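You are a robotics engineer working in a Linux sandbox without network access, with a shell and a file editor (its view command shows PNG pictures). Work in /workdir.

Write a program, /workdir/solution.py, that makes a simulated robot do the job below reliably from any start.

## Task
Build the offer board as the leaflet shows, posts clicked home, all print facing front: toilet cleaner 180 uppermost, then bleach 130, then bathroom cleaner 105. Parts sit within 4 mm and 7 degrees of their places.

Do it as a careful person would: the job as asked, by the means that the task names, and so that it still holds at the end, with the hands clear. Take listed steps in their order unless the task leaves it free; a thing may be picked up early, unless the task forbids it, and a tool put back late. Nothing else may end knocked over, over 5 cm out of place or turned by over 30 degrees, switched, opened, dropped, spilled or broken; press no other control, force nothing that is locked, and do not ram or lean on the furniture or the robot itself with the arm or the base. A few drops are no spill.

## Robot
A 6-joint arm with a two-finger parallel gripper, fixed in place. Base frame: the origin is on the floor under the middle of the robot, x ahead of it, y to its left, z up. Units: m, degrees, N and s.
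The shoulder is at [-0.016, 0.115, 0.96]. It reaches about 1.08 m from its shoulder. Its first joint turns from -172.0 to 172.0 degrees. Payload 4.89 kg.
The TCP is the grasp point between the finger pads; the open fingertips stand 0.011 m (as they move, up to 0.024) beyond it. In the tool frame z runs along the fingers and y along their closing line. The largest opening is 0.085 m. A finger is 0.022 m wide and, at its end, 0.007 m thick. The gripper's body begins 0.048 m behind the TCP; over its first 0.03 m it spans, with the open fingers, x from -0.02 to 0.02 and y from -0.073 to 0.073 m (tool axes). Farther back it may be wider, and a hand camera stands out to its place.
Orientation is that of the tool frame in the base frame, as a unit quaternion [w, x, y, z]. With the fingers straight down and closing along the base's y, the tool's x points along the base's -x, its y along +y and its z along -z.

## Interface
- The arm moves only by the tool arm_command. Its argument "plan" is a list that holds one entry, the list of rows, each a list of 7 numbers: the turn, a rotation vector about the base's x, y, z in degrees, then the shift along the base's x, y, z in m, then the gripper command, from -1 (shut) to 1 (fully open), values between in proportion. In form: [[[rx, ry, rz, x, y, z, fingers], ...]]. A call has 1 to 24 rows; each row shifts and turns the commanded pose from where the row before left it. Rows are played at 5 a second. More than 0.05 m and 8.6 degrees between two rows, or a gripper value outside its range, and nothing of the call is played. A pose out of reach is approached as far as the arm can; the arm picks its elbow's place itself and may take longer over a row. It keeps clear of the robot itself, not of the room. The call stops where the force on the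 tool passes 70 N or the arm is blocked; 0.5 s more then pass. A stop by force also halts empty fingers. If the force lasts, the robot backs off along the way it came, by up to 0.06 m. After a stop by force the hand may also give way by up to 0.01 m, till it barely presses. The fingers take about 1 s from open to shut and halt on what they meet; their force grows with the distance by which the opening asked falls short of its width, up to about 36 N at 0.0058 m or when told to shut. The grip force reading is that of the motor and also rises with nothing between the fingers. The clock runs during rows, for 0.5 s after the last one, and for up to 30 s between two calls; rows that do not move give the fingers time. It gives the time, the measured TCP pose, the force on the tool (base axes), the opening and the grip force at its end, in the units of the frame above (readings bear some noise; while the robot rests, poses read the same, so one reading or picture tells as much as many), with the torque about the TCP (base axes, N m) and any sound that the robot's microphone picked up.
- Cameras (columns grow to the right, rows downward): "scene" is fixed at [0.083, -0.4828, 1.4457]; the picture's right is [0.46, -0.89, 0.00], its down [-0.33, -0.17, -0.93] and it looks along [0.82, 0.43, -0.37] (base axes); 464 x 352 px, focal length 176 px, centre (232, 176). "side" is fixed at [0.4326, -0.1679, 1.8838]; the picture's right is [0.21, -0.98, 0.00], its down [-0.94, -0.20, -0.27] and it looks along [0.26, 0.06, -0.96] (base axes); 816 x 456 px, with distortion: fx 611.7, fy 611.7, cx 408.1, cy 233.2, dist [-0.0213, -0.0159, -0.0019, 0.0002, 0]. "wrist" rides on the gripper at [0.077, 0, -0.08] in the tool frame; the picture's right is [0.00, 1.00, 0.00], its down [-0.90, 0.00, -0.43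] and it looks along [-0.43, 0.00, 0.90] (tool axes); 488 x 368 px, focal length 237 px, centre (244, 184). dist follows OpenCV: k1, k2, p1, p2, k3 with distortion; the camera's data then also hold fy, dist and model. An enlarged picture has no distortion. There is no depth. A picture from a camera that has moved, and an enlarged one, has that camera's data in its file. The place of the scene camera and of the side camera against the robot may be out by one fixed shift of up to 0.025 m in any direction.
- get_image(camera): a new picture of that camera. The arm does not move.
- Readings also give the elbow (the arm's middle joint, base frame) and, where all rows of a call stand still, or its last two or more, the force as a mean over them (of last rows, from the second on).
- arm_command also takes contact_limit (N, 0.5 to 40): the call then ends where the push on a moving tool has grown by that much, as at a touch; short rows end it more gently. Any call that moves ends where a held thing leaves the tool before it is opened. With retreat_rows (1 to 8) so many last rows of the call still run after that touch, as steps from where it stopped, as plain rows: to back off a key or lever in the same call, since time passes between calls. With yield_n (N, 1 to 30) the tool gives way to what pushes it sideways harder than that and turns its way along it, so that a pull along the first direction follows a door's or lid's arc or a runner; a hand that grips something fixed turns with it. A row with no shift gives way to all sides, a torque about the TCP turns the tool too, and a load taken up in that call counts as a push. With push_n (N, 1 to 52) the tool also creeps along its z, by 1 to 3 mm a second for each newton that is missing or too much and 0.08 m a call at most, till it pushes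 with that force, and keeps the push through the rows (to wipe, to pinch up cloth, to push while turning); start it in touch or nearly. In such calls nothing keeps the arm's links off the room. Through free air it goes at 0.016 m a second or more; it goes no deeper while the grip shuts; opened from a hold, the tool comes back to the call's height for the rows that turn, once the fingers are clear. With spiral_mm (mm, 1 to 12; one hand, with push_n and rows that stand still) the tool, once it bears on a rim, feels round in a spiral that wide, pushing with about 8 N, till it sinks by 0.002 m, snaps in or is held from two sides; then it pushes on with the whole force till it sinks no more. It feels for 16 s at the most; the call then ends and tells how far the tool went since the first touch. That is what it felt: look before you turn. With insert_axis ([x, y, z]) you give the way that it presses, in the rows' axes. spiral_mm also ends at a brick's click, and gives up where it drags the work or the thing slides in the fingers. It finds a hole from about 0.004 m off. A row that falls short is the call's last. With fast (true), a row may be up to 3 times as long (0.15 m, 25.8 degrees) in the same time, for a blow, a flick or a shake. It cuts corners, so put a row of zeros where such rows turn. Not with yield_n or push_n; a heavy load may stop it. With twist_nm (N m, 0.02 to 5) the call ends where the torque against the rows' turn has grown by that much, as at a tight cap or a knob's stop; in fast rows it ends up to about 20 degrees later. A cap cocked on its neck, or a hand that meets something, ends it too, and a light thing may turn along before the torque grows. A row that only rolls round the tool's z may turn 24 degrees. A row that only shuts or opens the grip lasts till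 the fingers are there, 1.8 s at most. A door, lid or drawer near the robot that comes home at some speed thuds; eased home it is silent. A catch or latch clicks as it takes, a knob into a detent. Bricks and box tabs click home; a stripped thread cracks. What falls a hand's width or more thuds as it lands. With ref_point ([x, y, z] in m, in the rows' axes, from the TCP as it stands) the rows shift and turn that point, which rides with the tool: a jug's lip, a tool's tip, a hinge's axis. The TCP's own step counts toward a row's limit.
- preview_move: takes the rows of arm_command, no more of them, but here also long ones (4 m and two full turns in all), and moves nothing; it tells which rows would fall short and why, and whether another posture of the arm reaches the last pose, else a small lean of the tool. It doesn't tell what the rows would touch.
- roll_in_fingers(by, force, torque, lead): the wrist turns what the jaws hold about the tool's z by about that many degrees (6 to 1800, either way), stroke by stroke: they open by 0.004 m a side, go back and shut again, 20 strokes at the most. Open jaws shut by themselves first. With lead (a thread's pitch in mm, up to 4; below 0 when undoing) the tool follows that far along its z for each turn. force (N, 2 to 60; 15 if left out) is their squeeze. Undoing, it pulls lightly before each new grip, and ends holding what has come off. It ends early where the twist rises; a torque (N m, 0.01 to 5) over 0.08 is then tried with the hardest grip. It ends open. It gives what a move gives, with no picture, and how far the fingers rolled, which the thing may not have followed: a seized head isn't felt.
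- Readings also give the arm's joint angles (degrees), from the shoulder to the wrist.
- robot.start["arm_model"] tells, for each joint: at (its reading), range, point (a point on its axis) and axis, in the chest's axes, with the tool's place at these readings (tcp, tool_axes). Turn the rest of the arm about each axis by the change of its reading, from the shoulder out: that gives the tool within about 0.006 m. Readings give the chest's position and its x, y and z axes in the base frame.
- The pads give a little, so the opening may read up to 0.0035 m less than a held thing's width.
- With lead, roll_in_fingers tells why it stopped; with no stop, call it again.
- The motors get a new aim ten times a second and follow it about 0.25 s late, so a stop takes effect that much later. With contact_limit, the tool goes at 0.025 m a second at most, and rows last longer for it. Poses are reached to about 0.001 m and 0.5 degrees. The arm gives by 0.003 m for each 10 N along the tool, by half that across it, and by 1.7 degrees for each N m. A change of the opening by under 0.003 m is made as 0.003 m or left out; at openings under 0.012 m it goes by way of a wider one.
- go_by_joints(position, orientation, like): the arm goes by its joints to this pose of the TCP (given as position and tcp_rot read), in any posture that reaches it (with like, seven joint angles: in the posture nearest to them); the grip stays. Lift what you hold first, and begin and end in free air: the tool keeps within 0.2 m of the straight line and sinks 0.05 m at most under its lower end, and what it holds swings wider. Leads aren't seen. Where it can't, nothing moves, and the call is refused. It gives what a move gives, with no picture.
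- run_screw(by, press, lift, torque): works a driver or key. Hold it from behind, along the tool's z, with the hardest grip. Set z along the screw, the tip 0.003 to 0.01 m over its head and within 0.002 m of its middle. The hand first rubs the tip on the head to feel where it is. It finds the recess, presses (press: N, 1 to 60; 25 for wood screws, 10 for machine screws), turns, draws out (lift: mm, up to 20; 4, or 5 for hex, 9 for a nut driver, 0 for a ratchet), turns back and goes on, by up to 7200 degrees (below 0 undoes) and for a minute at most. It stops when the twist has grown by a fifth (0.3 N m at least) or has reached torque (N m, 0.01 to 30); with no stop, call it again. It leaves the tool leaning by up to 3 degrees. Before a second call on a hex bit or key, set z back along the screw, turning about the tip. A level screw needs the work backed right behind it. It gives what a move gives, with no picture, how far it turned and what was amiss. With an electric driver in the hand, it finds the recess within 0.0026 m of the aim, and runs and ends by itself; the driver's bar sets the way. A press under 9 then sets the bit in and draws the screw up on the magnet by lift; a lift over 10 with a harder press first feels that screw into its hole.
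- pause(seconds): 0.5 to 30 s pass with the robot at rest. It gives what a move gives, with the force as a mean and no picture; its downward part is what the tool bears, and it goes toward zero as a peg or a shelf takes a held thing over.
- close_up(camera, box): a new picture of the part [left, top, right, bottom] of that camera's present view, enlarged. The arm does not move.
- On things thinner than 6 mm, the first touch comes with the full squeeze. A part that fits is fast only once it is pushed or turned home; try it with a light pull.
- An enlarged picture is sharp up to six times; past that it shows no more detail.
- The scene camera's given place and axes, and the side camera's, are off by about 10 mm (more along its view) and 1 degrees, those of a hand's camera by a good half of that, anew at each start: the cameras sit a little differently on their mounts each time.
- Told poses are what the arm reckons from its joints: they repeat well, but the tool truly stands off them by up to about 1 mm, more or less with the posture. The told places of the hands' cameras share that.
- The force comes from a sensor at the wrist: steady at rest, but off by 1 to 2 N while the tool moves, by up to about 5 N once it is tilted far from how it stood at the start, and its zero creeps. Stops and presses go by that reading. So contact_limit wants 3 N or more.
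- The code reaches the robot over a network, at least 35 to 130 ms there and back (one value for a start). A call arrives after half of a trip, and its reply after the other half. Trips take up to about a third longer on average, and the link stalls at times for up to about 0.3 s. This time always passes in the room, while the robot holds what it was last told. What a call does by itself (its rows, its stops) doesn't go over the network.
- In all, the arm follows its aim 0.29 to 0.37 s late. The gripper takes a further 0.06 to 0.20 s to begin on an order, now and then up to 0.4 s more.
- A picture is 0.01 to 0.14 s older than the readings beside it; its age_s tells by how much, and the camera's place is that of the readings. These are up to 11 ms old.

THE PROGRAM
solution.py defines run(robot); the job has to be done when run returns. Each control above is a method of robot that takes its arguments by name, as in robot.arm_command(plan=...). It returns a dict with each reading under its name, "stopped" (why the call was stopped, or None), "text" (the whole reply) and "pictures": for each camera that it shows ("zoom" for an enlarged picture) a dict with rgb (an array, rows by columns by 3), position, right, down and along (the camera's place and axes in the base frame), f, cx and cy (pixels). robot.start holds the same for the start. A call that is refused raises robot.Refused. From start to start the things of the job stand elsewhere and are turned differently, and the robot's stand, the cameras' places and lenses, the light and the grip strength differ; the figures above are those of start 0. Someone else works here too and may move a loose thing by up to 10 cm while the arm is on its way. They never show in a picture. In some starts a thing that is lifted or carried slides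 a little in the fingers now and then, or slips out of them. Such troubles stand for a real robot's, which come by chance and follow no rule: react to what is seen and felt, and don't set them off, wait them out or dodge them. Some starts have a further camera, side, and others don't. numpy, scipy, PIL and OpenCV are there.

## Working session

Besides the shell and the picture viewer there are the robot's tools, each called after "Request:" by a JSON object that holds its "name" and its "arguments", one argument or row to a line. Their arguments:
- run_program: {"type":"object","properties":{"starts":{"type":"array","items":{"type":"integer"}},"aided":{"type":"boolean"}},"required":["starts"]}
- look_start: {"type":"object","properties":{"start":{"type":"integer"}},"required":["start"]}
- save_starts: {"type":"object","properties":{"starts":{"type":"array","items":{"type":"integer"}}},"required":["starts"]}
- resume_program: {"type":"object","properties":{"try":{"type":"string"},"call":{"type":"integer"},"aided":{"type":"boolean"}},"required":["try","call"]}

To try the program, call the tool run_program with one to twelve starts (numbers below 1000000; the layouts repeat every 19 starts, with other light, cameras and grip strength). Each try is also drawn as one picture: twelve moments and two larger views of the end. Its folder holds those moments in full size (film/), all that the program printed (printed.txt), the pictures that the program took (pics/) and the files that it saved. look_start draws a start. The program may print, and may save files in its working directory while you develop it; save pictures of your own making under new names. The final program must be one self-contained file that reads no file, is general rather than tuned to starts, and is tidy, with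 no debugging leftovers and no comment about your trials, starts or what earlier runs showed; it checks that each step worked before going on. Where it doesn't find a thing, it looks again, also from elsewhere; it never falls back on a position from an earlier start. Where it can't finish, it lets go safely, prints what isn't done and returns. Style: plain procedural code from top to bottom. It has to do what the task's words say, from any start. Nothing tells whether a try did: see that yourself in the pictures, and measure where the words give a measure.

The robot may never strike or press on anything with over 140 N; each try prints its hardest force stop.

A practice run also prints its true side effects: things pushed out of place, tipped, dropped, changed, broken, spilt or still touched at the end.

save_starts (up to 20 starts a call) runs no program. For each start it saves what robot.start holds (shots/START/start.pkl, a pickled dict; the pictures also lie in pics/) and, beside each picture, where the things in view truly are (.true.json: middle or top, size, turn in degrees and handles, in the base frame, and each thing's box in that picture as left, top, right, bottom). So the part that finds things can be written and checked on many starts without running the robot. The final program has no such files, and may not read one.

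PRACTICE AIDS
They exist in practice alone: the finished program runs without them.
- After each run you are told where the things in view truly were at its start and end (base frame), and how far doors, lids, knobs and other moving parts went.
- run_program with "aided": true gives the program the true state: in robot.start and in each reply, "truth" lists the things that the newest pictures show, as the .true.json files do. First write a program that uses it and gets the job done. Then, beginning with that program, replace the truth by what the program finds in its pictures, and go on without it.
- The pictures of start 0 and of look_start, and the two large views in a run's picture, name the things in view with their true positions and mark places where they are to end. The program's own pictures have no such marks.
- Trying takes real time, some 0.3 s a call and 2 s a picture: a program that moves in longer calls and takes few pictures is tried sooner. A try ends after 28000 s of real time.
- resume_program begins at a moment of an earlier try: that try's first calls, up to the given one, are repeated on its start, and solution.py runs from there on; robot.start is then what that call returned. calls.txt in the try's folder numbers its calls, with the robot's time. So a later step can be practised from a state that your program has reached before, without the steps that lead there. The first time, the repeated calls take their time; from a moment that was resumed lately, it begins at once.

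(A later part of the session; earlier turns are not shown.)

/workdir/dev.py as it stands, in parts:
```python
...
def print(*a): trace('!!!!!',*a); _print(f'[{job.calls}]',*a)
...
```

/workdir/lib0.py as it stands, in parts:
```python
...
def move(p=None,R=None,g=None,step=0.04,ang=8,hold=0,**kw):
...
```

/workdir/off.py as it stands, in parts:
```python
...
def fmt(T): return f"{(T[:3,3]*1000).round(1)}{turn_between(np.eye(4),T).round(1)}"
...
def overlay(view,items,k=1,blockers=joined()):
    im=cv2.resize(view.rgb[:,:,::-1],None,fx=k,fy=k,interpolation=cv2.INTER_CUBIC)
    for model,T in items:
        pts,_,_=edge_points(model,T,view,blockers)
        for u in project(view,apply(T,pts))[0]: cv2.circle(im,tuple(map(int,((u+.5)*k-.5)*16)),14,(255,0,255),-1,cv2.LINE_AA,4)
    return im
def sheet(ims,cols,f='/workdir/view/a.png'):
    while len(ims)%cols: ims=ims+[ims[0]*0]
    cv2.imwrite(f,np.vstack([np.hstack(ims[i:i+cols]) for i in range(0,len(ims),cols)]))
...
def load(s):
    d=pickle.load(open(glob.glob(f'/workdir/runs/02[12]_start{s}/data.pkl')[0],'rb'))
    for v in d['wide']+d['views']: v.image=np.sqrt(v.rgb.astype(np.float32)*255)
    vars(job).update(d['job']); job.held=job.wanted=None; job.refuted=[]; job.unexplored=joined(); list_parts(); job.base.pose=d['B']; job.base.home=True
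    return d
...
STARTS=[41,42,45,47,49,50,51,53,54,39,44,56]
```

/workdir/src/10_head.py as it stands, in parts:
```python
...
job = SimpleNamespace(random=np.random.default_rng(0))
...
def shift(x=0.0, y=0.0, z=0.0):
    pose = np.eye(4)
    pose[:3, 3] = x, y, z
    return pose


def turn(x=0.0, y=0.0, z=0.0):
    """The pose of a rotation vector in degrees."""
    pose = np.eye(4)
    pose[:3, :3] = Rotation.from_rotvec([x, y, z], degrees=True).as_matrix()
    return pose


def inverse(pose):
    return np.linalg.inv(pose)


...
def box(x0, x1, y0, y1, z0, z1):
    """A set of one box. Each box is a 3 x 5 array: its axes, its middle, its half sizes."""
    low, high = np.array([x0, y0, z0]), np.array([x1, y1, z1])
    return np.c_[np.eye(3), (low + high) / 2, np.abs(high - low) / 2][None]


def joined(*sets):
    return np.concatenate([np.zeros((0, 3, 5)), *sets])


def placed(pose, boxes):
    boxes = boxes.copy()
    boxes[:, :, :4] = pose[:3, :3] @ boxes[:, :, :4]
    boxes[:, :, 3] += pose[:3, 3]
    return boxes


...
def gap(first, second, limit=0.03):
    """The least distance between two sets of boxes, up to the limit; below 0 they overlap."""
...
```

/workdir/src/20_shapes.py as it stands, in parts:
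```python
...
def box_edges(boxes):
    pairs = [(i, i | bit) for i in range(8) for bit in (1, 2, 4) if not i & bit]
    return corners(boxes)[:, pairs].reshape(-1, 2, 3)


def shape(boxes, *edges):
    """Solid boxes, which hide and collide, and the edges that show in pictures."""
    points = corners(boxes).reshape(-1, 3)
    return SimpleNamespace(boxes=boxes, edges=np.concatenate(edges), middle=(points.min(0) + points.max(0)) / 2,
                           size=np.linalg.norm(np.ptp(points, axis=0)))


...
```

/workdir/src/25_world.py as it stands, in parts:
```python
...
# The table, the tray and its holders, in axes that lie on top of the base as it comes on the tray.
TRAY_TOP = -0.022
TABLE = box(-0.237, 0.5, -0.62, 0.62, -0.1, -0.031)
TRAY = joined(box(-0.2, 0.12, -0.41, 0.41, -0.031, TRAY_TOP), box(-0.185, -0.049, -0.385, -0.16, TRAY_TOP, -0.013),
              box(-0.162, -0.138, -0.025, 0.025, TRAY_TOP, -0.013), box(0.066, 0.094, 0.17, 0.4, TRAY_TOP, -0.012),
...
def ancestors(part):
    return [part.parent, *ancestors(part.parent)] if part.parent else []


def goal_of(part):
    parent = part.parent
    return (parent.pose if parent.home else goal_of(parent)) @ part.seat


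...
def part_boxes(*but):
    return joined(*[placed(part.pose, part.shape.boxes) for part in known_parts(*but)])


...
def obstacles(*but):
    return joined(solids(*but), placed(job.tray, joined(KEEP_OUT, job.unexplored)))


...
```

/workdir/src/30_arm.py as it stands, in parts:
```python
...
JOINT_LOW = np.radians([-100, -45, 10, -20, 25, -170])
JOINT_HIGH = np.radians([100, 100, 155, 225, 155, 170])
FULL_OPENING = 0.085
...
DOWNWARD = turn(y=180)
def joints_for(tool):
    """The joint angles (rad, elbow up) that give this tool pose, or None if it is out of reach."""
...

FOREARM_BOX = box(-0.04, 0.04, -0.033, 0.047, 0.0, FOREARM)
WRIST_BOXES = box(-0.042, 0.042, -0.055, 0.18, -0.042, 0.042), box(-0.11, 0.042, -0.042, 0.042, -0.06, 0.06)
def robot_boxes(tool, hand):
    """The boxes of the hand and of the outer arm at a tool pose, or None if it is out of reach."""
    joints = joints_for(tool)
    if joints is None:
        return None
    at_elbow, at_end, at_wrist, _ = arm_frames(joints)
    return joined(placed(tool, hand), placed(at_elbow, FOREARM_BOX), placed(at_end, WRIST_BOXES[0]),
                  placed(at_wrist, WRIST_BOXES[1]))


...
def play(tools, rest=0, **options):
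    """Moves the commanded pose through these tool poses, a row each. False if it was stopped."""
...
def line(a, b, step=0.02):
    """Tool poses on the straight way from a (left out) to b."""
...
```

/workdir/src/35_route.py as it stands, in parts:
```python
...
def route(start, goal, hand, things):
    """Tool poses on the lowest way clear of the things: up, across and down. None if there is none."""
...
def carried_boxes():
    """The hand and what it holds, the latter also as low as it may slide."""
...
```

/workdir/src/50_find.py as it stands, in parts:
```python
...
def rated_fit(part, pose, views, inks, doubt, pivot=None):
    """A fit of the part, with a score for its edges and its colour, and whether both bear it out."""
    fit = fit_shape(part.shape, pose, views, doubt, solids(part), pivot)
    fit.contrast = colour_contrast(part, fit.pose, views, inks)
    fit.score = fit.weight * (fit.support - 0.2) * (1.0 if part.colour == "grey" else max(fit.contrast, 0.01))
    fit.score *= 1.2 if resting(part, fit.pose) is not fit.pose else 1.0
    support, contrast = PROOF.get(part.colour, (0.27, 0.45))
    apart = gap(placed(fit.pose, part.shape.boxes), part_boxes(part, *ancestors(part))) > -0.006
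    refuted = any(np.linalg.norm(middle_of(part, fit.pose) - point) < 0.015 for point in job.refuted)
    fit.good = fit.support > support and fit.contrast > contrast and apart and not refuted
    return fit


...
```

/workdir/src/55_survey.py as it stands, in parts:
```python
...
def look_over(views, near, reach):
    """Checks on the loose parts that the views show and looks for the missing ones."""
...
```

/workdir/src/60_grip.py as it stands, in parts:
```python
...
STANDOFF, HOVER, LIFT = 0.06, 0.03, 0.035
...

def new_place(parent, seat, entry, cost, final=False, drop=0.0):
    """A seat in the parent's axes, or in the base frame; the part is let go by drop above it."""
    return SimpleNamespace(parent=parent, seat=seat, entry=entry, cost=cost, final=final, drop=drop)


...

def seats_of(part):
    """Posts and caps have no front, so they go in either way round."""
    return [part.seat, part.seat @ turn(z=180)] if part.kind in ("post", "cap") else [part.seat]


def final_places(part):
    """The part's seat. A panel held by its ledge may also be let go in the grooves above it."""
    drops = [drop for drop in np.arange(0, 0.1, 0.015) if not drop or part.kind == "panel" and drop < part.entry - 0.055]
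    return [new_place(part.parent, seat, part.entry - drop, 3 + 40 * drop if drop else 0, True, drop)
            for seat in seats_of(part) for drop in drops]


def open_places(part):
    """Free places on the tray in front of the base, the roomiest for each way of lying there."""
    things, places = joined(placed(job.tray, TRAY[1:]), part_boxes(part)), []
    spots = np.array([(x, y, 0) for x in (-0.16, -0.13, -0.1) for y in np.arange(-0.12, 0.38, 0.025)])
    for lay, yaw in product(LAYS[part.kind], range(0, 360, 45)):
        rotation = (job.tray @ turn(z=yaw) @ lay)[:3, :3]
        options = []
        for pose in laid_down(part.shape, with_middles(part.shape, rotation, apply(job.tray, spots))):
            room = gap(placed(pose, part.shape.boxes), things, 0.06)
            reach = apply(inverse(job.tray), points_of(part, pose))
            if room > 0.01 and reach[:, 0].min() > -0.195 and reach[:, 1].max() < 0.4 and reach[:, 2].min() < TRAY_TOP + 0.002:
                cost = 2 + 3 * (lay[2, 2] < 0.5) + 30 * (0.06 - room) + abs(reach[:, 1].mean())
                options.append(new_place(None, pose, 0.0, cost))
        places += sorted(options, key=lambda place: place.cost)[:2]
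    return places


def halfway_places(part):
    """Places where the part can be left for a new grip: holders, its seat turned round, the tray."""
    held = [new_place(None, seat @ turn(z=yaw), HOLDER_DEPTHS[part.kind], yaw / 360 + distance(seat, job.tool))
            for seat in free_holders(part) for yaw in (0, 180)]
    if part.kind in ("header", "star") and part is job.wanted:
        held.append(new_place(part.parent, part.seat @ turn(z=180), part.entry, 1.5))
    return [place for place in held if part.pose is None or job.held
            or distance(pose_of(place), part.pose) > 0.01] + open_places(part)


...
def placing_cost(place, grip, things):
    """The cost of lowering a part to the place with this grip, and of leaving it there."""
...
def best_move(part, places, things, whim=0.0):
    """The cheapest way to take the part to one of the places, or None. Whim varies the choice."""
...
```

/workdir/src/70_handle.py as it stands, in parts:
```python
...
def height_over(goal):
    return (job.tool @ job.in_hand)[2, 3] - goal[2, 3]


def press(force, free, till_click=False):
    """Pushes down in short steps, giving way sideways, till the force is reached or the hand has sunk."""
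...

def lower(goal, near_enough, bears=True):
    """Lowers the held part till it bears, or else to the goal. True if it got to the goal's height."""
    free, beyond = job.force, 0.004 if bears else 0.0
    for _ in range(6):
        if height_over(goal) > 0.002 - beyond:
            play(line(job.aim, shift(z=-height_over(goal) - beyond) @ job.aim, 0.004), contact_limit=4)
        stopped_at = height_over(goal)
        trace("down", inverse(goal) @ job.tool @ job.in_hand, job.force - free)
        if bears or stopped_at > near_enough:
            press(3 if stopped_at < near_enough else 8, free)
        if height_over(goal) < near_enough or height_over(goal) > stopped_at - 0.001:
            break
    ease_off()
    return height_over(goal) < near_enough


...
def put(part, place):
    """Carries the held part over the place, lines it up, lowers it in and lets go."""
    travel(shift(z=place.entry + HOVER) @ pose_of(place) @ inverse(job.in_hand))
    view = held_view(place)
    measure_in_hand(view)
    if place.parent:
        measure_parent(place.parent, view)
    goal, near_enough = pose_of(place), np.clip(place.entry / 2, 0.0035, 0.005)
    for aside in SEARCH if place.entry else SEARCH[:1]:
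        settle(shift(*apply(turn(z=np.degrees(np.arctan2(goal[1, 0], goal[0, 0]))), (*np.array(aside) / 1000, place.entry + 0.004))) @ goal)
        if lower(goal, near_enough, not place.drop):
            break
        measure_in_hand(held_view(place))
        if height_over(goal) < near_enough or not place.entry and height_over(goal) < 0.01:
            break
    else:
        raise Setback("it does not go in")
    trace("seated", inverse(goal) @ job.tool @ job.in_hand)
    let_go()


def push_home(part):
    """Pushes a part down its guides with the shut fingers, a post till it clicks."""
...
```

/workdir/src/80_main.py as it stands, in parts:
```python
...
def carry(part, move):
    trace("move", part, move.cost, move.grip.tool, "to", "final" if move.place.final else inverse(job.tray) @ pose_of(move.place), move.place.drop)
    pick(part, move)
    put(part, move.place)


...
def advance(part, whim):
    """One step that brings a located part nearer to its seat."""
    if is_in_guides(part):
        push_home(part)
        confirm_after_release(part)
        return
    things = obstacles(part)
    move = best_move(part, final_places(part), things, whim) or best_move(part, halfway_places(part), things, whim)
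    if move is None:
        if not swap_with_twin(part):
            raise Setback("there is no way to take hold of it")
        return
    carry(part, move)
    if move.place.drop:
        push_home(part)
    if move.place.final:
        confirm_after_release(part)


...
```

```bash
cd /workdir && ls runs/023_start20 && cat runs/023_start20/log.txt | cut -c1-260
```

```text
calls.txt
ck0049.pkl
ck0079.pkl
ck0109.pkl
film
film.png
k0041_inspect.pkl
k0049_inspect.pkl
k0052_before.pkl
k0058_hand.pkl
k0067_left.pkl
k0079_left.pkl
k0081_before.pkl
k0087_hand.pkl
k0095_left.pkl
k0109_left.pkl
k0117_inspect.pkl
k0120_before.pkl
k0126_hand.pkl
k0136_left.pkl
k0144_inspect.pkl
k0151_search.pkl
k0164_search.pkl
k0183_search.pkl
log.txt
pics
printed.txt
solution.py
[2] tray [715.8 -56.9 770. ][ 0.  -0.2 -0.1] 0.601
[34] base [712.2 -51.4 770.3][-0.   0.   0.1] [ 4.8  3.4 -0.7][ 0.5  0.  -0.2] 0.747 12
[34] find left post [0.65/0.12/34]
[34] seen left post [  59.7 -225.2  -20. ][-0.   0.   1.3] sure
[34] find right post [0.67/0.17/30]
[34] seen right post [  59.  -319.7  -20. ][ 0.  -0.1 -2.5] sure
[34] find star [0.62/0.93/43]
[34] seen star [-150.3    0.2  -19.6][-0.  -0.1 -0.1] sure err[ 0.  1. -1.] tilt 0/0
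[34] find figure 1 for the bathroom cleaner [0.61/0.88/21]
[34] seen figure 1 for the bathroom cleaner [-165.  -185.1  -19.7][-0.1 -0.5 -0.1] sure err[ 1.  0. -1.] tilt 0/0
[34] find figure 0 for the bathroom cleaner [0.70/0.92/26]
[34] seen figure 0 for the bathroom cleaner [-116.9 -185.2  -19.7][-0.1 -0.7 -0.1] sure err[ 1.  0. -1.] tilt 1/0
[34] find figure 5 for the bathroom cleaner [0.63/0.93/14]
[34] seen figure 5 for the bathroom cleaner [-165.2 -359.5  -20. ][-0.4 -0.4 -0.8] sure err[ 1.  0. -1.] tilt 1/0
[34] find figure 1 for the bleach [0.80/0.85/25]
[34] seen figure 1 for the bleach [-116.9 -243.2  -19.7][-0.1 -0.7  0.6] sure err[ 1.  0. -1.] tilt 1/0
[34] find figure 3 for the bleach [0.73/0.91/15]
[34] seen figure 3 for the bleach [-117.  -359.2  -19.7][-0.2 -0.5  0.5] sure err[ 1.  0. -1.] tilt 1/0
[34] find figure 0 for the bleach [0.59/0.82/16]
[34] seen figure 0 for the bleach [ -69.2 -243.1  -19.5][-0.  -0.3  0.6] sure err[ 1.  0. -1.] tilt 0/0
[34] find figure 1 for the toilet cleaner [0.64/0.86/12]
[34] seen figure 1 for the toilet cleaner [ -69.2 -359.1  -19.5][ 0.1 -0.3  1. ] sure err[ 1.  0. -1.] tilt 0/0
[34] find figure 8 for the toilet cleaner [0.70/0.94/14]
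[34] seen figure 8 for the toilet cleaner [-165.3 -301.6  -19.8][-0.7  0.   0. ] sure err[ 1.  0. -1.] tilt 1/0
[34] find figure 0 for the toilet cleaner [0.63/0.86/14]
[34] seen figure 0 for the toilet cleaner [ -69.1 -301.5  -19.5][-0.2 -0.4  0.3] sure err[ 1.  0. -1.] tilt 1/0
[34] find spare figure 2 [0.63/0.91/19]
[34] seen spare figure 2 [-165.3 -243.   -19.7][ 0.1 -0.1  0.2] sure
[34] find spare figure 4 [0.73/0.88/15]
[34] seen spare figure 4 [-117.6 -301.1  -19.5][0.  0.1 0.2] sure
[34] find spare figure 7 [0.61/0.82/17]
[34] seen spare figure 7 [ -69.1 -185.1  -19.7][ 0.  -0.5  0.3] sure
[34] find bathroom cleaner panel [0.56/0.92/41, 0.36/0.82/13, 0.30/0.55/7, 0.42/0.90/24, 0.56/0.92/41, 0.26/0.79/5, 0.50/0.77/13, 0.36/0.80/12]
[34] seen bathroom cleaner panel [-88.1 324.1 -22. ][ -0.    0.  176.9] err[ 0. -0. -1.] tilt 0/0
[34] find bleach panel [0.64/0.92/89, 0.63/0.92/89, 0.39/0.60/14, 0.43/0.79/32, 0.64/0.92/89, 0.63/0.92/89, 0.64/0.92/89, 0.63/0.92/89]
[34] seen bleach panel [ 25.5 262.  -22. ][ 0.  -0.   4.6] err[-0.  1. -1.] tilt 0/0
[34] find toilet cleaner panel [0.63/0.78/46, 0.46/0.74/25, 0.41/0.74/20, 0.38/0.39/5, 0.63/0.78/47, 0.63/0.78/46, 0.63/0.78/47, 0.63/0.78/46]
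[34] seen toilet cleaner panel [-174.2  353.   -22. ][  0.    0.  164.6] err[ 0.  0. -1.] tilt 0/0
[34] find header [0.57/0.83/36]
[34] seen header [ 79.6 285.  -20. ][-0.2  0.  -0.2] sure err[-0.  1. -1.] tilt 0/0
[34] find cap of the left post [0.81/0.62/27, 0.51/0.54/13, 0.78/0.59/25, 0.53/0.48/13, 0.65/0.27/6, 0.62/0.30/4, 0.63/0.27/5, 0.63/0.27/5]
[34] seen cap of the left post [-193.4   58.9  -22. ][-0.   0.  85.8] err[ 0.  0. -1.] tilt 0/0
[34] find cap of the right post [0.51/0.54/13, 0.79/0.59/24, 0.28/0.00/0, 0.36/0.17/1, 0.61/0.58/18, 0.64/0.27/6, 0.64/0.30/5, 0.56/0.71/15]
[34] seen cap of the right post [ 108.1 -153.2  -22. ][   0.     0.  -166.2] err[ 1.  1. -1.] tilt 0/0
[41] find cap of the left post [0.68/0.58/34, 0.68/0.58/35, 0.37/0.49/13, 0.39/0.48/14, 0.32/0.48/8, 0.49/0.58/30, 0.41/0.46/11, 0.31/0.46/5, 0.47/0.33/10]
[41] inspected cap of the left post [-193.3   59.2  -22. ][-0.   0.  85.1] sure err[ 0.  1. -1.] tilt 0/0
[49] find cap of the right post [0.62/0.63/32, 0.37/0.45/13, 0.63/0.63/32, 0.36/0.43/7, 0.16/0.60/-3, 0.63/0.63/32, 0.19/0.49/-0, 0.49/0.42/13, 0.35/0.48/7]
[49] inspected cap of the right post [ 107.6 -153.1  -22. ][  -0.    -0.  -166.6] sure err[ 0.  1. -1.] tilt 0/0
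[49] ===== left post [  59.7 -225.2  -20. ][-0.   0.   1.3] sure
[49] move left post [  59.7 -225.2  -20. ][-0.   0.   1.3] sure 0.000274 [  0.   -0.  206.7][ -0. 180.  -0.] to final 0
[52] before grip 0.755 0.0939 23.8 [-0.2  0.1  0.2][-0.   0.1 -1.1] other 24.1 [-0.2  0.1  0.2][-0.   0.1 -1.4]
[54] gripped 0.0242 [-0.3 -0.2  0.5] [-0.3  0.2  0.5][-0.1 -0.1  0.2]
[58] in hand 0.843 20 [ 0.2 -0.4  0.7][-0.2  0.   0. ]  0.843 20 [ 0.2 -0.5  0.8][-0.2  0.   0. ]
[58] parent 0.893 8.29 [-0.2  0.3  0. ][ 0. -0.  0.]
[59] settle [-0.4 -0.3 -0.1] [ 0.1 -0.  -0. ]
[60] settle [ 0.5  0.4 -0. ] [ 0.1 -0.  -0. ]
[61] settle [ 0.4  0.4 -0. ] [ 0.1 -0.  -0. ]
[62] down [ 0.  -0.4  0.5][-0.1  0.   0. ] [0.9 0.2 0.7]
[63] press -0.1 [0.4 0.1 4.6]
[64] seated [-0.4 -0.4  0.5][-0.1  0.1  0. ]
[67] left 0.803 0.0474 [-0.4  0.   0.2][0.  0.2 0. ]
[67] ===== left post [ -1.1 111.3 -14.4][0.  0.2 0.1] sure
[70] down [0.5 1.3 2.7][0.1 0.1 0. ] [ 0.6 -0.8  1.5]
[71] press -0.1 [ 0.5 -0.6  4.4]
[73] press -0.1 [ 0.4 -0.6  4.4]
[74] press 0 [ 0.4 -0.6  8.3]
[75] press -0.1 [ 0.2 -1.  12.4]
[76] press -0.2 [ 0.2 -0.4 15.9]
[77] heard  snap
[77] press -1.2 [ 0.3 -0.4 18.9]
[77] pushed True 1.49
[79] left 0.75 -0.00147 [-0.5 -0.2 -0.4][ 0.   0.2 -0.1]
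[79] ===== left post [ -1.1 111.1 -15. ][ 0.   0.2 -0.1] sure
[79] ===== right post [  59.  -319.7  -20. ][ 0.  -0.1 -2.5] sure
[79] move right post [  59.  -319.7  -20. ][ 0.  -0.1 -2.5] sure 0.00123 [ -0.    0.  206.7][  0. 180.  -0.] to final 0
[81] before grip 0.76 0.0635 24.2 [ 0.8 -0.5  0.4][-0.1  0.1  2.3] other 25 [ 0.9 -0.4  0.4][-0.1  0.1  2.6]
[83] gripped 0.0242 [-0.7  0.1  0.4] [ 0.6 -0.4 -0.7][-0.  -0.4  0.2]
[87] in hand 0.823 20.7 [-1.2  0.2  0.1][ 0.   0.4 -0.1]  0.823 20.8 [-1.2  0.2  0.1][ 0.   0.4 -0.1]
[87] parent 0.864 7.6 [-0.2 -0.4  0. ][-0.  -0.  -0.1]
[88] settle [ 0.4  0.5 -0.6] [-0.3 -0.3 -0.1]
[89] settle [ 0.  -0.3  0. ] [-0.3 -0.4 -0.1]
[90] down [0.6 0.3 0.6][0.3 0.3 0.1] [0.5 0.8 1.3]
[91] press 0 [0.4 0.8 4.6]
[92] seated [0.7 0.2 0.7][0.3 0.3 0.1]
[95] left 0.739 0.066 [0.4 0.2 0.3][0.1 0.1 0.2]
[95] ===== right post [  -0.4 -110.9  -14.3][0.1 0.1 0.2] sure
[98] down [1.  1.5 2.7][0.3 0.1 0.4] [-0.9 -0.3 -0.4]
[99] press -0.1 [-1.  -0.3  2.9]
[100] press -0.1 [-1.1 -0.3  6.7]
[102] press -0.1 [-1.1 -0.3  2.6]
[103] press -0.1 [-1.2 -0.3  6.5]
[104] press -0.2 [-1.3 -0.9 10.8]
[105] press -0.3 [-1.5 -0.9 14.6]
[106] press -0.4 [-1.5 -0.8 18.5]
[107] heard  snap
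[107] press -1.1 [-3.2  2.  21.2]
[107] pushed True 1.57
[109] left 0.753 0.0466 [ 0.3  0.2 -0.8][0.  0.1 0.5]
[109] ===== right post [  -0.5 -110.9  -15.4][0.  0.1 0.5] sure
[109] ===== bathroom cleaner panel [-88.1 324.1 -22. ][ -0.    0.  176.9] err[ 0. -0. -1.] tilt 0/0
[117] find bathroom cleaner panel [0.60/0.90/72, 0.60/0.90/71, 0.35/0.65/14, 0.36/0.63/15, 0.24/0.34/2, 0.60/0.90/71, 0.60/0.90/71, 0.60/0.90/70, 0.60/0.90/71]
[117] inspected bathroom cleaner panel [-88.2 324.1 -22. ][ -0.   0. 177.] sure err[-0.  0. -1.] tilt 0/0
[117] move bathroom cleaner panel [-88.2 324.1 -22. ][ -0.   0. 177.] sure err[-0.  0. -1.] tilt 0/0 0.222 [ -0.  -18.   48.9][-127.3 -127.3    0. ] to final 0
[120] before grip 0.572 0.716 18.6 [ 0.1 -0.   0.2][0.  0.2 0. ] other 19.1 [ 0.1 -0.   0.2][0.  0.2 0. ]
[122] gripped 0.0039 [0.1 0.1 1.1] [ 1.  -0.2  0. ][-0.  -0.3  0.4]
[126] in hand 0.69 13.6 [0.2 0.  1. ][0.1 0.1 0. ]  0.686 13.5 [0.2 0.  1. ][0.1 0.1 0. ]
[126] parent 0.799 6.54 [ 0.7  0.1 -0. ][0. 0. 0.]
[127] settle [ 0.   0.1 -0.1] [0.  0.3 0. ]
[130] down [ 0.5 -0.2  0.8][-0.2 -0.3 -0. ] [0.4 0.5 0.4]
[131] press -0.1 [0.4 0.3 2.9]
[132] press -0.1 [-0.6  0.8  7.5]
[133] seated [ 0.4 -0.2  0.8][-0.2 -0.3 -0. ]
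[136] left 0.659 0.672 [0.2 0.5 1.3][-0.1 -0.   0. ]
[136] ===== bathroom cleaner panel [ 0.3 -0.2  1.1][-0.2 -0.3 -0. ] err[ 1. -0. -0.] tilt 0/0
[144] find bathroom cleaner panel [0.54/0.88/69, 0.54/0.88/68, 0.41/0.74/36, 0.33/0.63/9, 0.34/0.63/10, 0.54/0.88/68, 0.54/0.88/69, 0.54/0.88/69, 0.54/0.88/69]
[144] inspected bathroom cleaner panel LOST
[151] find bathroom cleaner panel [0.60/0.85/65, 0.60/0.85/65, 0.44/0.76/32, 0.42/0.73/29, 0.26/0.38/3, 0.60/0.85/64, 0.60/0.85/64, 0.60/0.85/64, 0.59/0.85/64]
[151] seen bathroom cleaner panel LOST
[151] find star [0.60/0.96/67]
[151] seen star [-150.4   -0.2  -20.4][-0.2  0.1  0. ] sure err[ 0.  0. -2.] tilt 0/0
[151] find figure 0 for the bathroom cleaner [0.65/0.78/8]
[151] seen figure 0 for the bathroom cleaner [-116.9 -185.3  -20. ][-0.2 -0.9  0.7] err[ 1.  0. -1.] tilt 1/0
[151] find spare figure 7 [0.69/0.74/7]
[151] seen spare figure 7 [ -69.  -185.4  -20.1][ 0.  -0.7  0.4] sure
[164] find bathroom cleaner panel [0.61/0.84/89, 0.61/0.84/90, 0.61/0.84/90, 0.61/0.84/90, 0.36/0.66/18, 0.60/0.84/88, 0.50/0.81/45, 0.50/0.82/65, 0.60/0.84/88]
[164] seen bathroom cleaner panel LOST
[164] find star [0.63/0.95/45]
[164] seen star [-150.8    0.1  -19.3][ 0.   0.1 -0. ] sure err[-0.  1. -1.] tilt 0/0
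[164] find figure 1 for the bathroom cleaner [0.64/0.90/23]
[164] seen figure 1 for the bathroom cleaner [-165.3 -185.   -19.6][-0.2 -0.4 -0.3] sure err[ 0.  0. -1.] tilt 0/0
[164] find figure 0 for the bathroom cleaner [0.67/0.93/24]
[164] seen figure 0 for the bathroom cleaner [-116.6 -185.1  -19.5][-0.2 -1.4  0.5] sure err[ 1.  1. -1.] tilt 1/0
[164] find figure 5 for the bathroom cleaner [0.63/0.95/15]
[164] seen figure 5 for the bathroom cleaner [-165.5 -359.2  -19.6][-0.6 -0.1 -1.1] sure err[ 1.  0. -1.] tilt 1/0
[164] find figure 1 for the bleach [0.78/0.85/25]
[164] seen figure 1 for the bleach [-116.7 -243.1  -19.7][-0.3 -1.3  0.7] sure err[ 1.  1. -1.] tilt 1/0
[164] find figure 3 for the bleach [0.72/0.91/15]
[164] seen figure 3 for the bleach [-116.9 -359.1  -19.5][-0.4 -1.   0.7] sure err[ 1.  1. -1.] tilt 1/0
[164] find figure 0 for the bleach [0.59/0.83/16]
[164] seen figure 0 for the bleach [ -69.2 -242.9  -19.3][-0.1 -0.9  0.9] sure err[ 0.  1. -0.] tilt 1/0
[164] find figure 1 for the toilet cleaner [0.64/0.85/12]
[164] seen figure 1 for the toilet cleaner [ -69.5 -358.8  -19.3][ 0.1 -0.4  1.2] sure err[ 1.  1. -0.] tilt 0/0
[164] find figure 8 for the toilet cleaner [0.73/0.96/15]
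[164] seen figure 8 for the toilet cleaner [-165.6 -301.6  -19.6][-1.1 -0.  -0. ] sure err[ 0.  0. -1.] tilt 1/0
[164] find figure 0 for the toilet cleaner [0.63/0.85/14]
[164] seen figure 0 for the toilet cleaner [ -69.1 -301.3  -19.4][-0.2 -0.9  0.4] sure err[ 1.  0. -0.] tilt 1/0
[164] find spare figure 2 [0.66/0.92/21]
[164] seen spare figure 2 [-165.2 -242.8  -19.7][ 0.1 -0.6  0.3] sure
[164] find spare figure 4 [0.71/0.88/14]
[164] seen spare figure 4 [-117.5 -301.   -19.5][-0.2 -0.2  0.2] sure
[164] find spare figure 7 [0.59/0.83/16]
[164] seen spare figure 7 [ -69.1 -185.   -19.6][-0.1 -0.9  0.6] sure
[164] find bleach panel [0.63/0.89/83]
[164] seen bleach panel [ 25.5 262.  -22. ][-0.  -0.   4.5] err[-0.  1. -1.] tilt 0/0
[164] find toilet cleaner panel [0.63/0.82/48]
[164] seen toilet cleaner panel [-174.2  353.   -22. ][  0.    0.  164.7] err[ 0.  0. -1.] tilt 0/0
[164] find header [0.54/0.82/32]
[164] seen header [ 79.6 284.9 -19.9][-0.2  0.1 -0.2] sure err[-0.  1. -0.] tilt 0/0
[164] find cap of the left post [0.78/0.60/25]
[164] seen cap of the left post [-193.4   58.9  -22. ][-0.   0.  85.8] err[ 0.  0. -1.] tilt 0/0
[164] find cap of the right post [0.80/0.62/21]
[164] seen cap of the right post [ 107.7 -153.2  -22. ][   0.     0.  -165.9] err[ 0.  1. -1.] tilt 0/0
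[183] find bathroom cleaner panel [0.68/0.68/73, 0.68/0.68/73, 0.45/0.64/24, 0.45/0.62/25, 0.45/0.65/23, 0.68/0.68/73, 0.68/0.68/73, 0.68/0.68/73, 0.68/0.68/73]
[183] seen bathroom cleaner panel LOST
[183] find star [0.68/0.98/89]
[183] seen star [-150.5    0.2  -20.4][0.  0.4 0. ] sure err[ 0.  1. -2.] tilt 0/0
[183] find figure 1 for the bathroom cleaner [0.60/0.81/12]
[183] seen figure 1 for the bathroom cleaner [-165.5 -185.3  -20.2][-0.3  0.3 -0.4] err[ 0.  0. -1.] tilt 0/0
[183] find figure 0 for the bathroom cleaner [0.54/0.79/11]
[183] seen figure 0 for the bathroom cleaner [-116.7 -185.   -20.1][-0.3 -0.9  0.5] sure err[ 1.  1. -1.] tilt 1/0
[183] find figure 5 for the bathroom cleaner [0.52/0.88/8]
[183] seen figure 5 for the bathroom cleaner [-165.7 -359.1  -20.1][-0.6  0.4 -1.2] err[ 1.  1. -1.] tilt 1/0
[183] find figure 1 for the bleach [0.64/0.80/14]
[183] seen figure 1 for the bleach [-117.  -243.4  -20.1][-0.2 -0.4  0.2] sure err[ 1.  0. -1.] tilt 0/0
[183] find figure 3 for the bleach [0.64/0.84/10]
[183] seen figure 3 for the bleach [-117.6 -359.4  -19.8][-0.4  0.3  0.3] sure err[ 1.  0. -1.] tilt 1/0
[183] find figure 0 for the bleach [0.58/0.86/13]
[183] seen figure 0 for the bleach [ -69.1 -242.9  -20. ][ 0.  -0.3  0.3] sure err[ 1.  1. -1.] tilt 0/0
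[183] find figure 1 for the toilet cleaner [0.65/0.85/11]
[183] seen figure 1 for the toilet cleaner [ -68.6 -359.2  -19.7][-0.  -1.   1.2] sure err[ 1.  0. -1.] tilt 1/0
[183] find figure 8 for the toilet cleaner [0.51/0.86/9]
[183] seen figure 8 for the toilet cleaner [-165.9 -301.8  -20.3][-1.   0.7 -0.4] err[ 0.  0. -1.] tilt 1/0
[183] find figure 0 for the toilet cleaner [0.56/0.85/11]
[183] seen figure 0 for the toilet cleaner [ -68.1 -301.1  -19.9][-0.1 -1.6  0.2] sure err[ 1.  1. -1.] tilt 2/0
[183] find spare figure 2 [0.57/0.84/14]
[183] seen spare figure 2 [-165.3 -243.   -20.2][-0.  -0.1 -0.1]
[183] find spare figure 4 [0.62/0.85/13]
[183] seen spare figure 4 [-117.6 -301.3  -20. ][-0.2  0.4 -0.2] sure
[183] find spare figure 7 [0.56/0.88/14]
[183] seen spare figure 7 [ -69.5 -184.7  -20.1][-0.2  0.2 -0.2] sure
[183] find bleach panel [0.63/0.85/97]
[183] seen bleach panel [ 26.3 262.2 -22. ][-0.  -0.   4.5] err[ 1.  1. -1.] tilt 0/0
[183] find toilet cleaner panel [0.61/0.75/56]
[183] seen toilet cleaner panel [-174.   353.3  -22. ][  0.    0.  164.6] err[ 1.  0. -1.] tilt 0/0
[183] find header [0.56/0.89/46]
[183] seen header [ 79.8 284.9 -20.1][-0.4  0.2 -0.2] sure err[ 0.  1. -1.] tilt 0/0
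[183] find cap of the left post [0.76/0.70/26]
[183] seen cap of the left post [-193.1   59.2  -22. ][ 0.   0.  85.1] err[ 0.  1. -1.] tilt 0/0
[183] find cap of the right post [0.80/0.61/24]
[183] seen cap of the right post [ 108. -153.  -22.][   0.    -0.  -165.7] err[ 1.  1. -1.] tilt 0/0
[183] !!!!! bathroom cleaner panel: it is nowhere to be seen
[184] !!!!! Not done: bathroom cleaner panel, figure 1 for the bathroom cleaner, figure 0 for the bathroom cleaner, figure 5 for the bathroom cleaner, bleach panel, figure 1 for the bleach, figure 3 for the bleach, figure 0 for the bleach, toilet cleaner panel
[185] end left post [ -0.1 111.  -14.7][0. 0. 0.] sure
[185] end right post [  -0.1 -111.   -14.7][0. 0. 0.] sure
[185] end figure 1 for the bathroom cleaner [-165.5 -185.3  -20.2][-0.3  0.3 -0.4] err[ 0.  0. -1.] tilt 0/0
[185] end figure 0 for the bathroom cleaner [-116.7 -185.   -20.1][-0.3 -0.9  0.5] sure err[ 1.  1. -1.] tilt 1/0
[185] end figure 5 for the bathroom cleaner [-165.7 -359.1  -20.1][-0.6  0.4 -1.2] err[ 1.  1. -1.] tilt 1/0
[185] end bleach panel [ 26.3 262.2 -22. ][-0.  -0.   4.5] err[ 1.  1. -1.] tilt 0/0
[185] end figure 1 for the bleach [-117.  -243.4  -20.1][-0.2 -0.4  0.2] sure err[ 1.  0. -1.] tilt 0/0
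[185] end figure 3 for the bleach [-117.6 -359.4  -19.8][-0.4  0.3  0.3] sure err[ 1.  0. -1.] tilt 1/0
[185] end figure 0 for the bleach [ -69.1 -242.9  -20. ][ 0.  -0.3  0.3] sure err[ 1.  1. -1.] tilt 0/0
[185] end toilet cleaner panel [-174.   353.3  -22. ][  0.    0.  164.6] err[ 1.  0. -1.] tilt 0/0
[185] end figure 1 for the toilet cleaner [ -68.6 -359.2  -19.7][-0.  -1.   1.2] sure err[ 1.  0. -1.] tilt 1/0
[185] end figure 8 for the toilet cleaner [-165.9 -301.8  -20.3][-1.   0.7 -0.4] err[ 0.  0. -1.] tilt 1/0
[185] end figure 0 for the toilet cleaner [ -68.1 -301.1  -19.9][-0.1 -1.6  0.2] sure err[ 1.  1. -1.] tilt 2/0
[185] end header [ 79.8 284.9 -20.1][-0.4  0.2 -0.2] sure err[ 0.  1. -1.] tilt 0/0
[185] end cap of the left post [-193.1   59.2  -22. ][ 0.   0.  85.1] err[ 0.  1. -1.] tilt 0/0
[185] end cap of the right post [ 108. -153.  -22.][   0.    -0.  -165.7] err[ 1.  1. -1.] tilt 0/0
[185] end star [-150.5    0.2  -20.4][0.  0.4 0. ] sure err[ 0.  1. -2.] tilt 0/0
[185] {arm_command: 406.6, all: 526, close_up: 34.9, get_image: 0.7}
```

View /workdir/runs/023_start20/film.png

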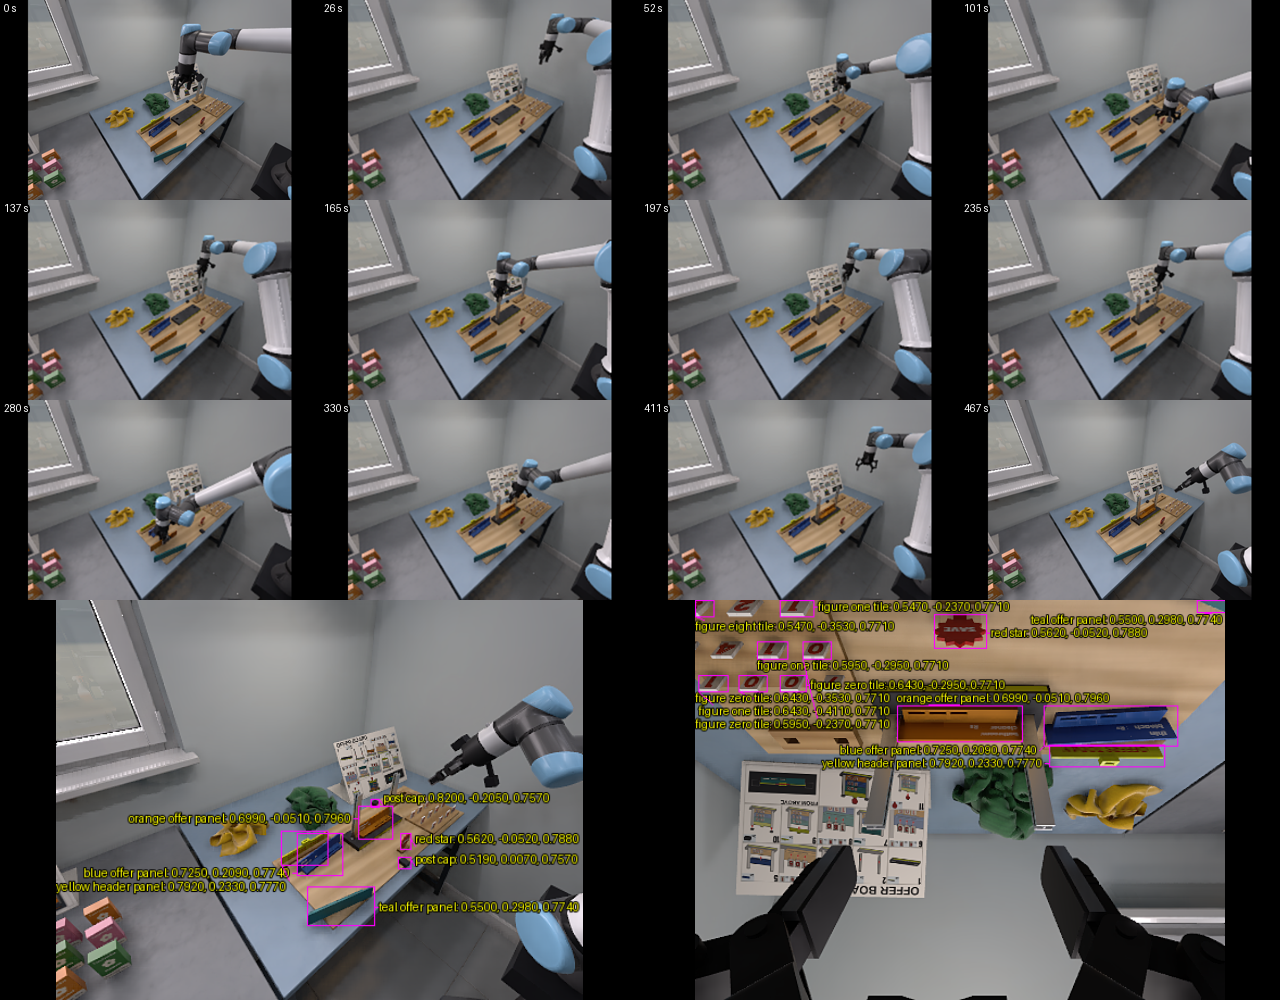

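```bash
cd /workdir && python - <<'E'
import re
def sub(f,a,b,n=1):
    s=open(f).read(); assert a in s,(f,a); open(f,'w').write(s.replace(a,b,n))
sub('src/50_find.py','''    apart = gap(placed(fit.pose, part.shape.boxes), part_boxes(part, *ancestors(part))) > -0.006
''','''    guides = [post for post in job.parts if post.kind == "post" and post.home and part.kind != "post"]
    apart = gap(placed(fit.pose, part.shape.boxes), part_boxes(part, *ancestors(part), *guides)) > -0.006
''')
sub('src/30_arm.py','[100, 100, 155, 225, 155, 170]','[100, 100, 155, 262, 155, 170]')
sub('src/30_arm.py','''    return joined(placed(tool, hand), placed(at_elbow, FOREARM_BOX), placed(at_end, WRIST_BOXES[0]),
                  placed(at_wrist, WRIST_BOXES[1]))
''','''    hand, forearm = placed(tool, hand), placed(at_elbow, FOREARM_BOX)
    wrist = joined(placed(at_end, WRIST_BOXES[0]), placed(at_wrist, WRIST_BOXES[1]))
    if joints[3] > np.pi and min(gap(hand, forearm), gap(joined(forearm, wrist), STAND)) < 0.025:
        return None
    return joined(hand, forearm, wrist)
''')
sub('src/30_arm.py','''FOREARM_BOX = ''','''STAND = box(-0.2, 0.19, -0.15, 0.15, 0, 1.0)
FOREARM_BOX = ''')
s=open('src/60_grip.py').read()
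a=s.index('def new_place'); b=s.index('def seats_of')
s=s[:a]+'''def new_place(parent, seat, entry, cost, final=False):
    """A seat in the parent's axes, or else in the base frame."""
    return SimpleNamespace(parent=parent, seat=seat, entry=entry, cost=cost, final=final)


def pose_of(place):
    return place.parent.pose @ place.seat if place.parent else place.seat


'''+s[b:]
a=s.index('def final_places'); b=s.index('def open_places')
s=s[:a]+'''def final_places(part):
    return [new_place(part.parent, seat, part.entry, 0, True) for seat in seats_of(part)]


'''+s[b:]
s=s.replace('''def halfway_places''','''def edge_places(panel):
    """Places at the table's front edge where a panel, held by its ledge, tips onto its foot when let go."""
    things, places = joined(placed(job.tray, TRAY[1:]), part_boxes(panel)), []
    for (x, z, cost), y in product(((-0.18, TRAY_TOP, 3), (-0.208, TABLE_TOP, 4)), np.arange(-0.45, 0.46, 0.05)):
        upright = job.tray @ shift(x, y, z)
        tilted = upright @ shift(x=0.002) @ turn(y=26) @ shift(x=-0.002)
        room = min(gap(placed(pose, panel.shape.boxes), things) for pose in (upright, tilted))
        if room > 0.008 and (z == TABLE_TOP or abs(y) < 0.33):
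            places.append(new_place(None, tilted, 0.0, cost + 50 * (0.03 - room) + abs(y - 0.25)))
    return places


def halfway_places''')
s=s.replace('''    return [place for place in held if''','''    if part.kind == "panel":
        held += edge_places(part)
    return [place for place in held if''')
open('src/60_grip.py','w').write(s)
sub('src/25_world.py','''TRAY_TOP = -0.022
TABLE = box(-0.237, 0.5, -0.62, 0.62, -0.1, -0.031)
TRAY = joined(box(-0.2, 0.12, -0.41, 0.41, -0.031, TRAY_TOP),''','''TRAY_TOP, TABLE_TOP = -0.022, -0.031
TABLE = box(-0.237, 0.5, -0.62, 0.62, -0.1, TABLE_TOP)
TRAY = joined(box(-0.2, 0.12, -0.41, 0.41, TABLE_TOP, TRAY_TOP),''')
sub('src/80_main.py',''', move.place.drop)''',''')''')
sub('src/80_main.py','''    if move.place.drop:
        push_home(part)
''','')
s=open('src/70_handle.py').read()
s=s.replace('def lower(goal, near_enough, bears=True):','def lower(goal, near_enough):').replace('''    """Lowers the held part till it bears, or else to the goal. True if it got to the goal's height."""
    free, beyond = job.force, 0.004 if bears else 0.0
''','''    """Lowers the held part till it bears. True if it got near enough to the goal's height."""
    free = job.force
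''').replace('''        if height_over(goal) > 0.002 - beyond:
            play(line(job.aim, shift(z=-height_over(goal) - beyond) @ job.aim, 0.004), contact_limit=4)
''','''        play(line(job.aim, shift(z=-height_over(goal) - 0.004) @ job.aim, 0.004), contact_limit=4)
''').replace('''        if bears or stopped_at > near_enough:
            press(''','''        press(''').replace("lower(goal, near_enough, not place.drop)","lower(goal, near_enough)")
open('src/70_handle.py','w').write(s)
E
cat > /tmp/h2.py <<'E'
exec(open('/workdir/off.py').read())
d=load(49); look_over(d['wide'],job.tray[:3,3],1)
job.tool=job.aim=shift(0.5,0,1.1)@DOWNWARD; job.opening=job.asked_opening=0.085
for p in job.parts:
    if p.colour=='teal': break
    if p.parent: p.pose=goal_of(p); p.home=True
print(fmt(inverse(job.tray)@p.pose))
things=obstacles(p); job.wanted=p
t=time.time(); m=best_move(p,final_places(p),things); print(m,time.time()-t)
m=best_move(p,halfway_places(p),things); print(time.time()-t)
print(m.cost,fmt(m.grip.tool),fmt(inverse(job.tray)@pose_of(m.place)),np.degrees(joints_for(pose_of(m.place)@m.grip.tool)))
for pl in edge_places(p):
    j=joints_for(pose_of(pl)@m.grip.tool); print(fmt(inverse(job.tray)@pose_of(pl)),placing_cost(pl,m.grip,things),j is not None and np.degrees(j).round())
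job.held=p; job.in_hand=inverse(m.grip.tool); job.tool=A=shift(z=0.05)@p.pose@m.grip.tool; job.opening=m.grip.width; job.asked_opening=0
r=route(A,shift(z=HOVER)@pose_of(m.place)@m.grip.tool,carried_boxes(),obstacles()); print(r and len(r))
ims=[]
for s in STARTS[:12]:
    d=load(s); v=d['wide'][1]; ims.append(overlay(v,[(shape(TABLE,box_edges(TABLE)),job.tray)]))
sheet([cv2.resize(i,None,fx=400/i.shape[1],fy=400/i.shape[1]) for i in ims],4)
E
python /tmp/h2.py
```

```text
[-211.   231.9  -29. ][-127.2    0.1  127.2]
None 0.8042514324188232
3.1342790126800537Traceback (most recent call last):
  File "/tmp/h2.py", line 11, in <module>
    print(m.cost,fmt(m.grip.tool),fmt(inverse(job.tray)@pose_of(m.place)),np.degrees(joints_for(pose_of(m.place)@m.grip.tool)))
          ^^^^^^
AttributeError: 'NoneType' object has no attribute 'cost'
```

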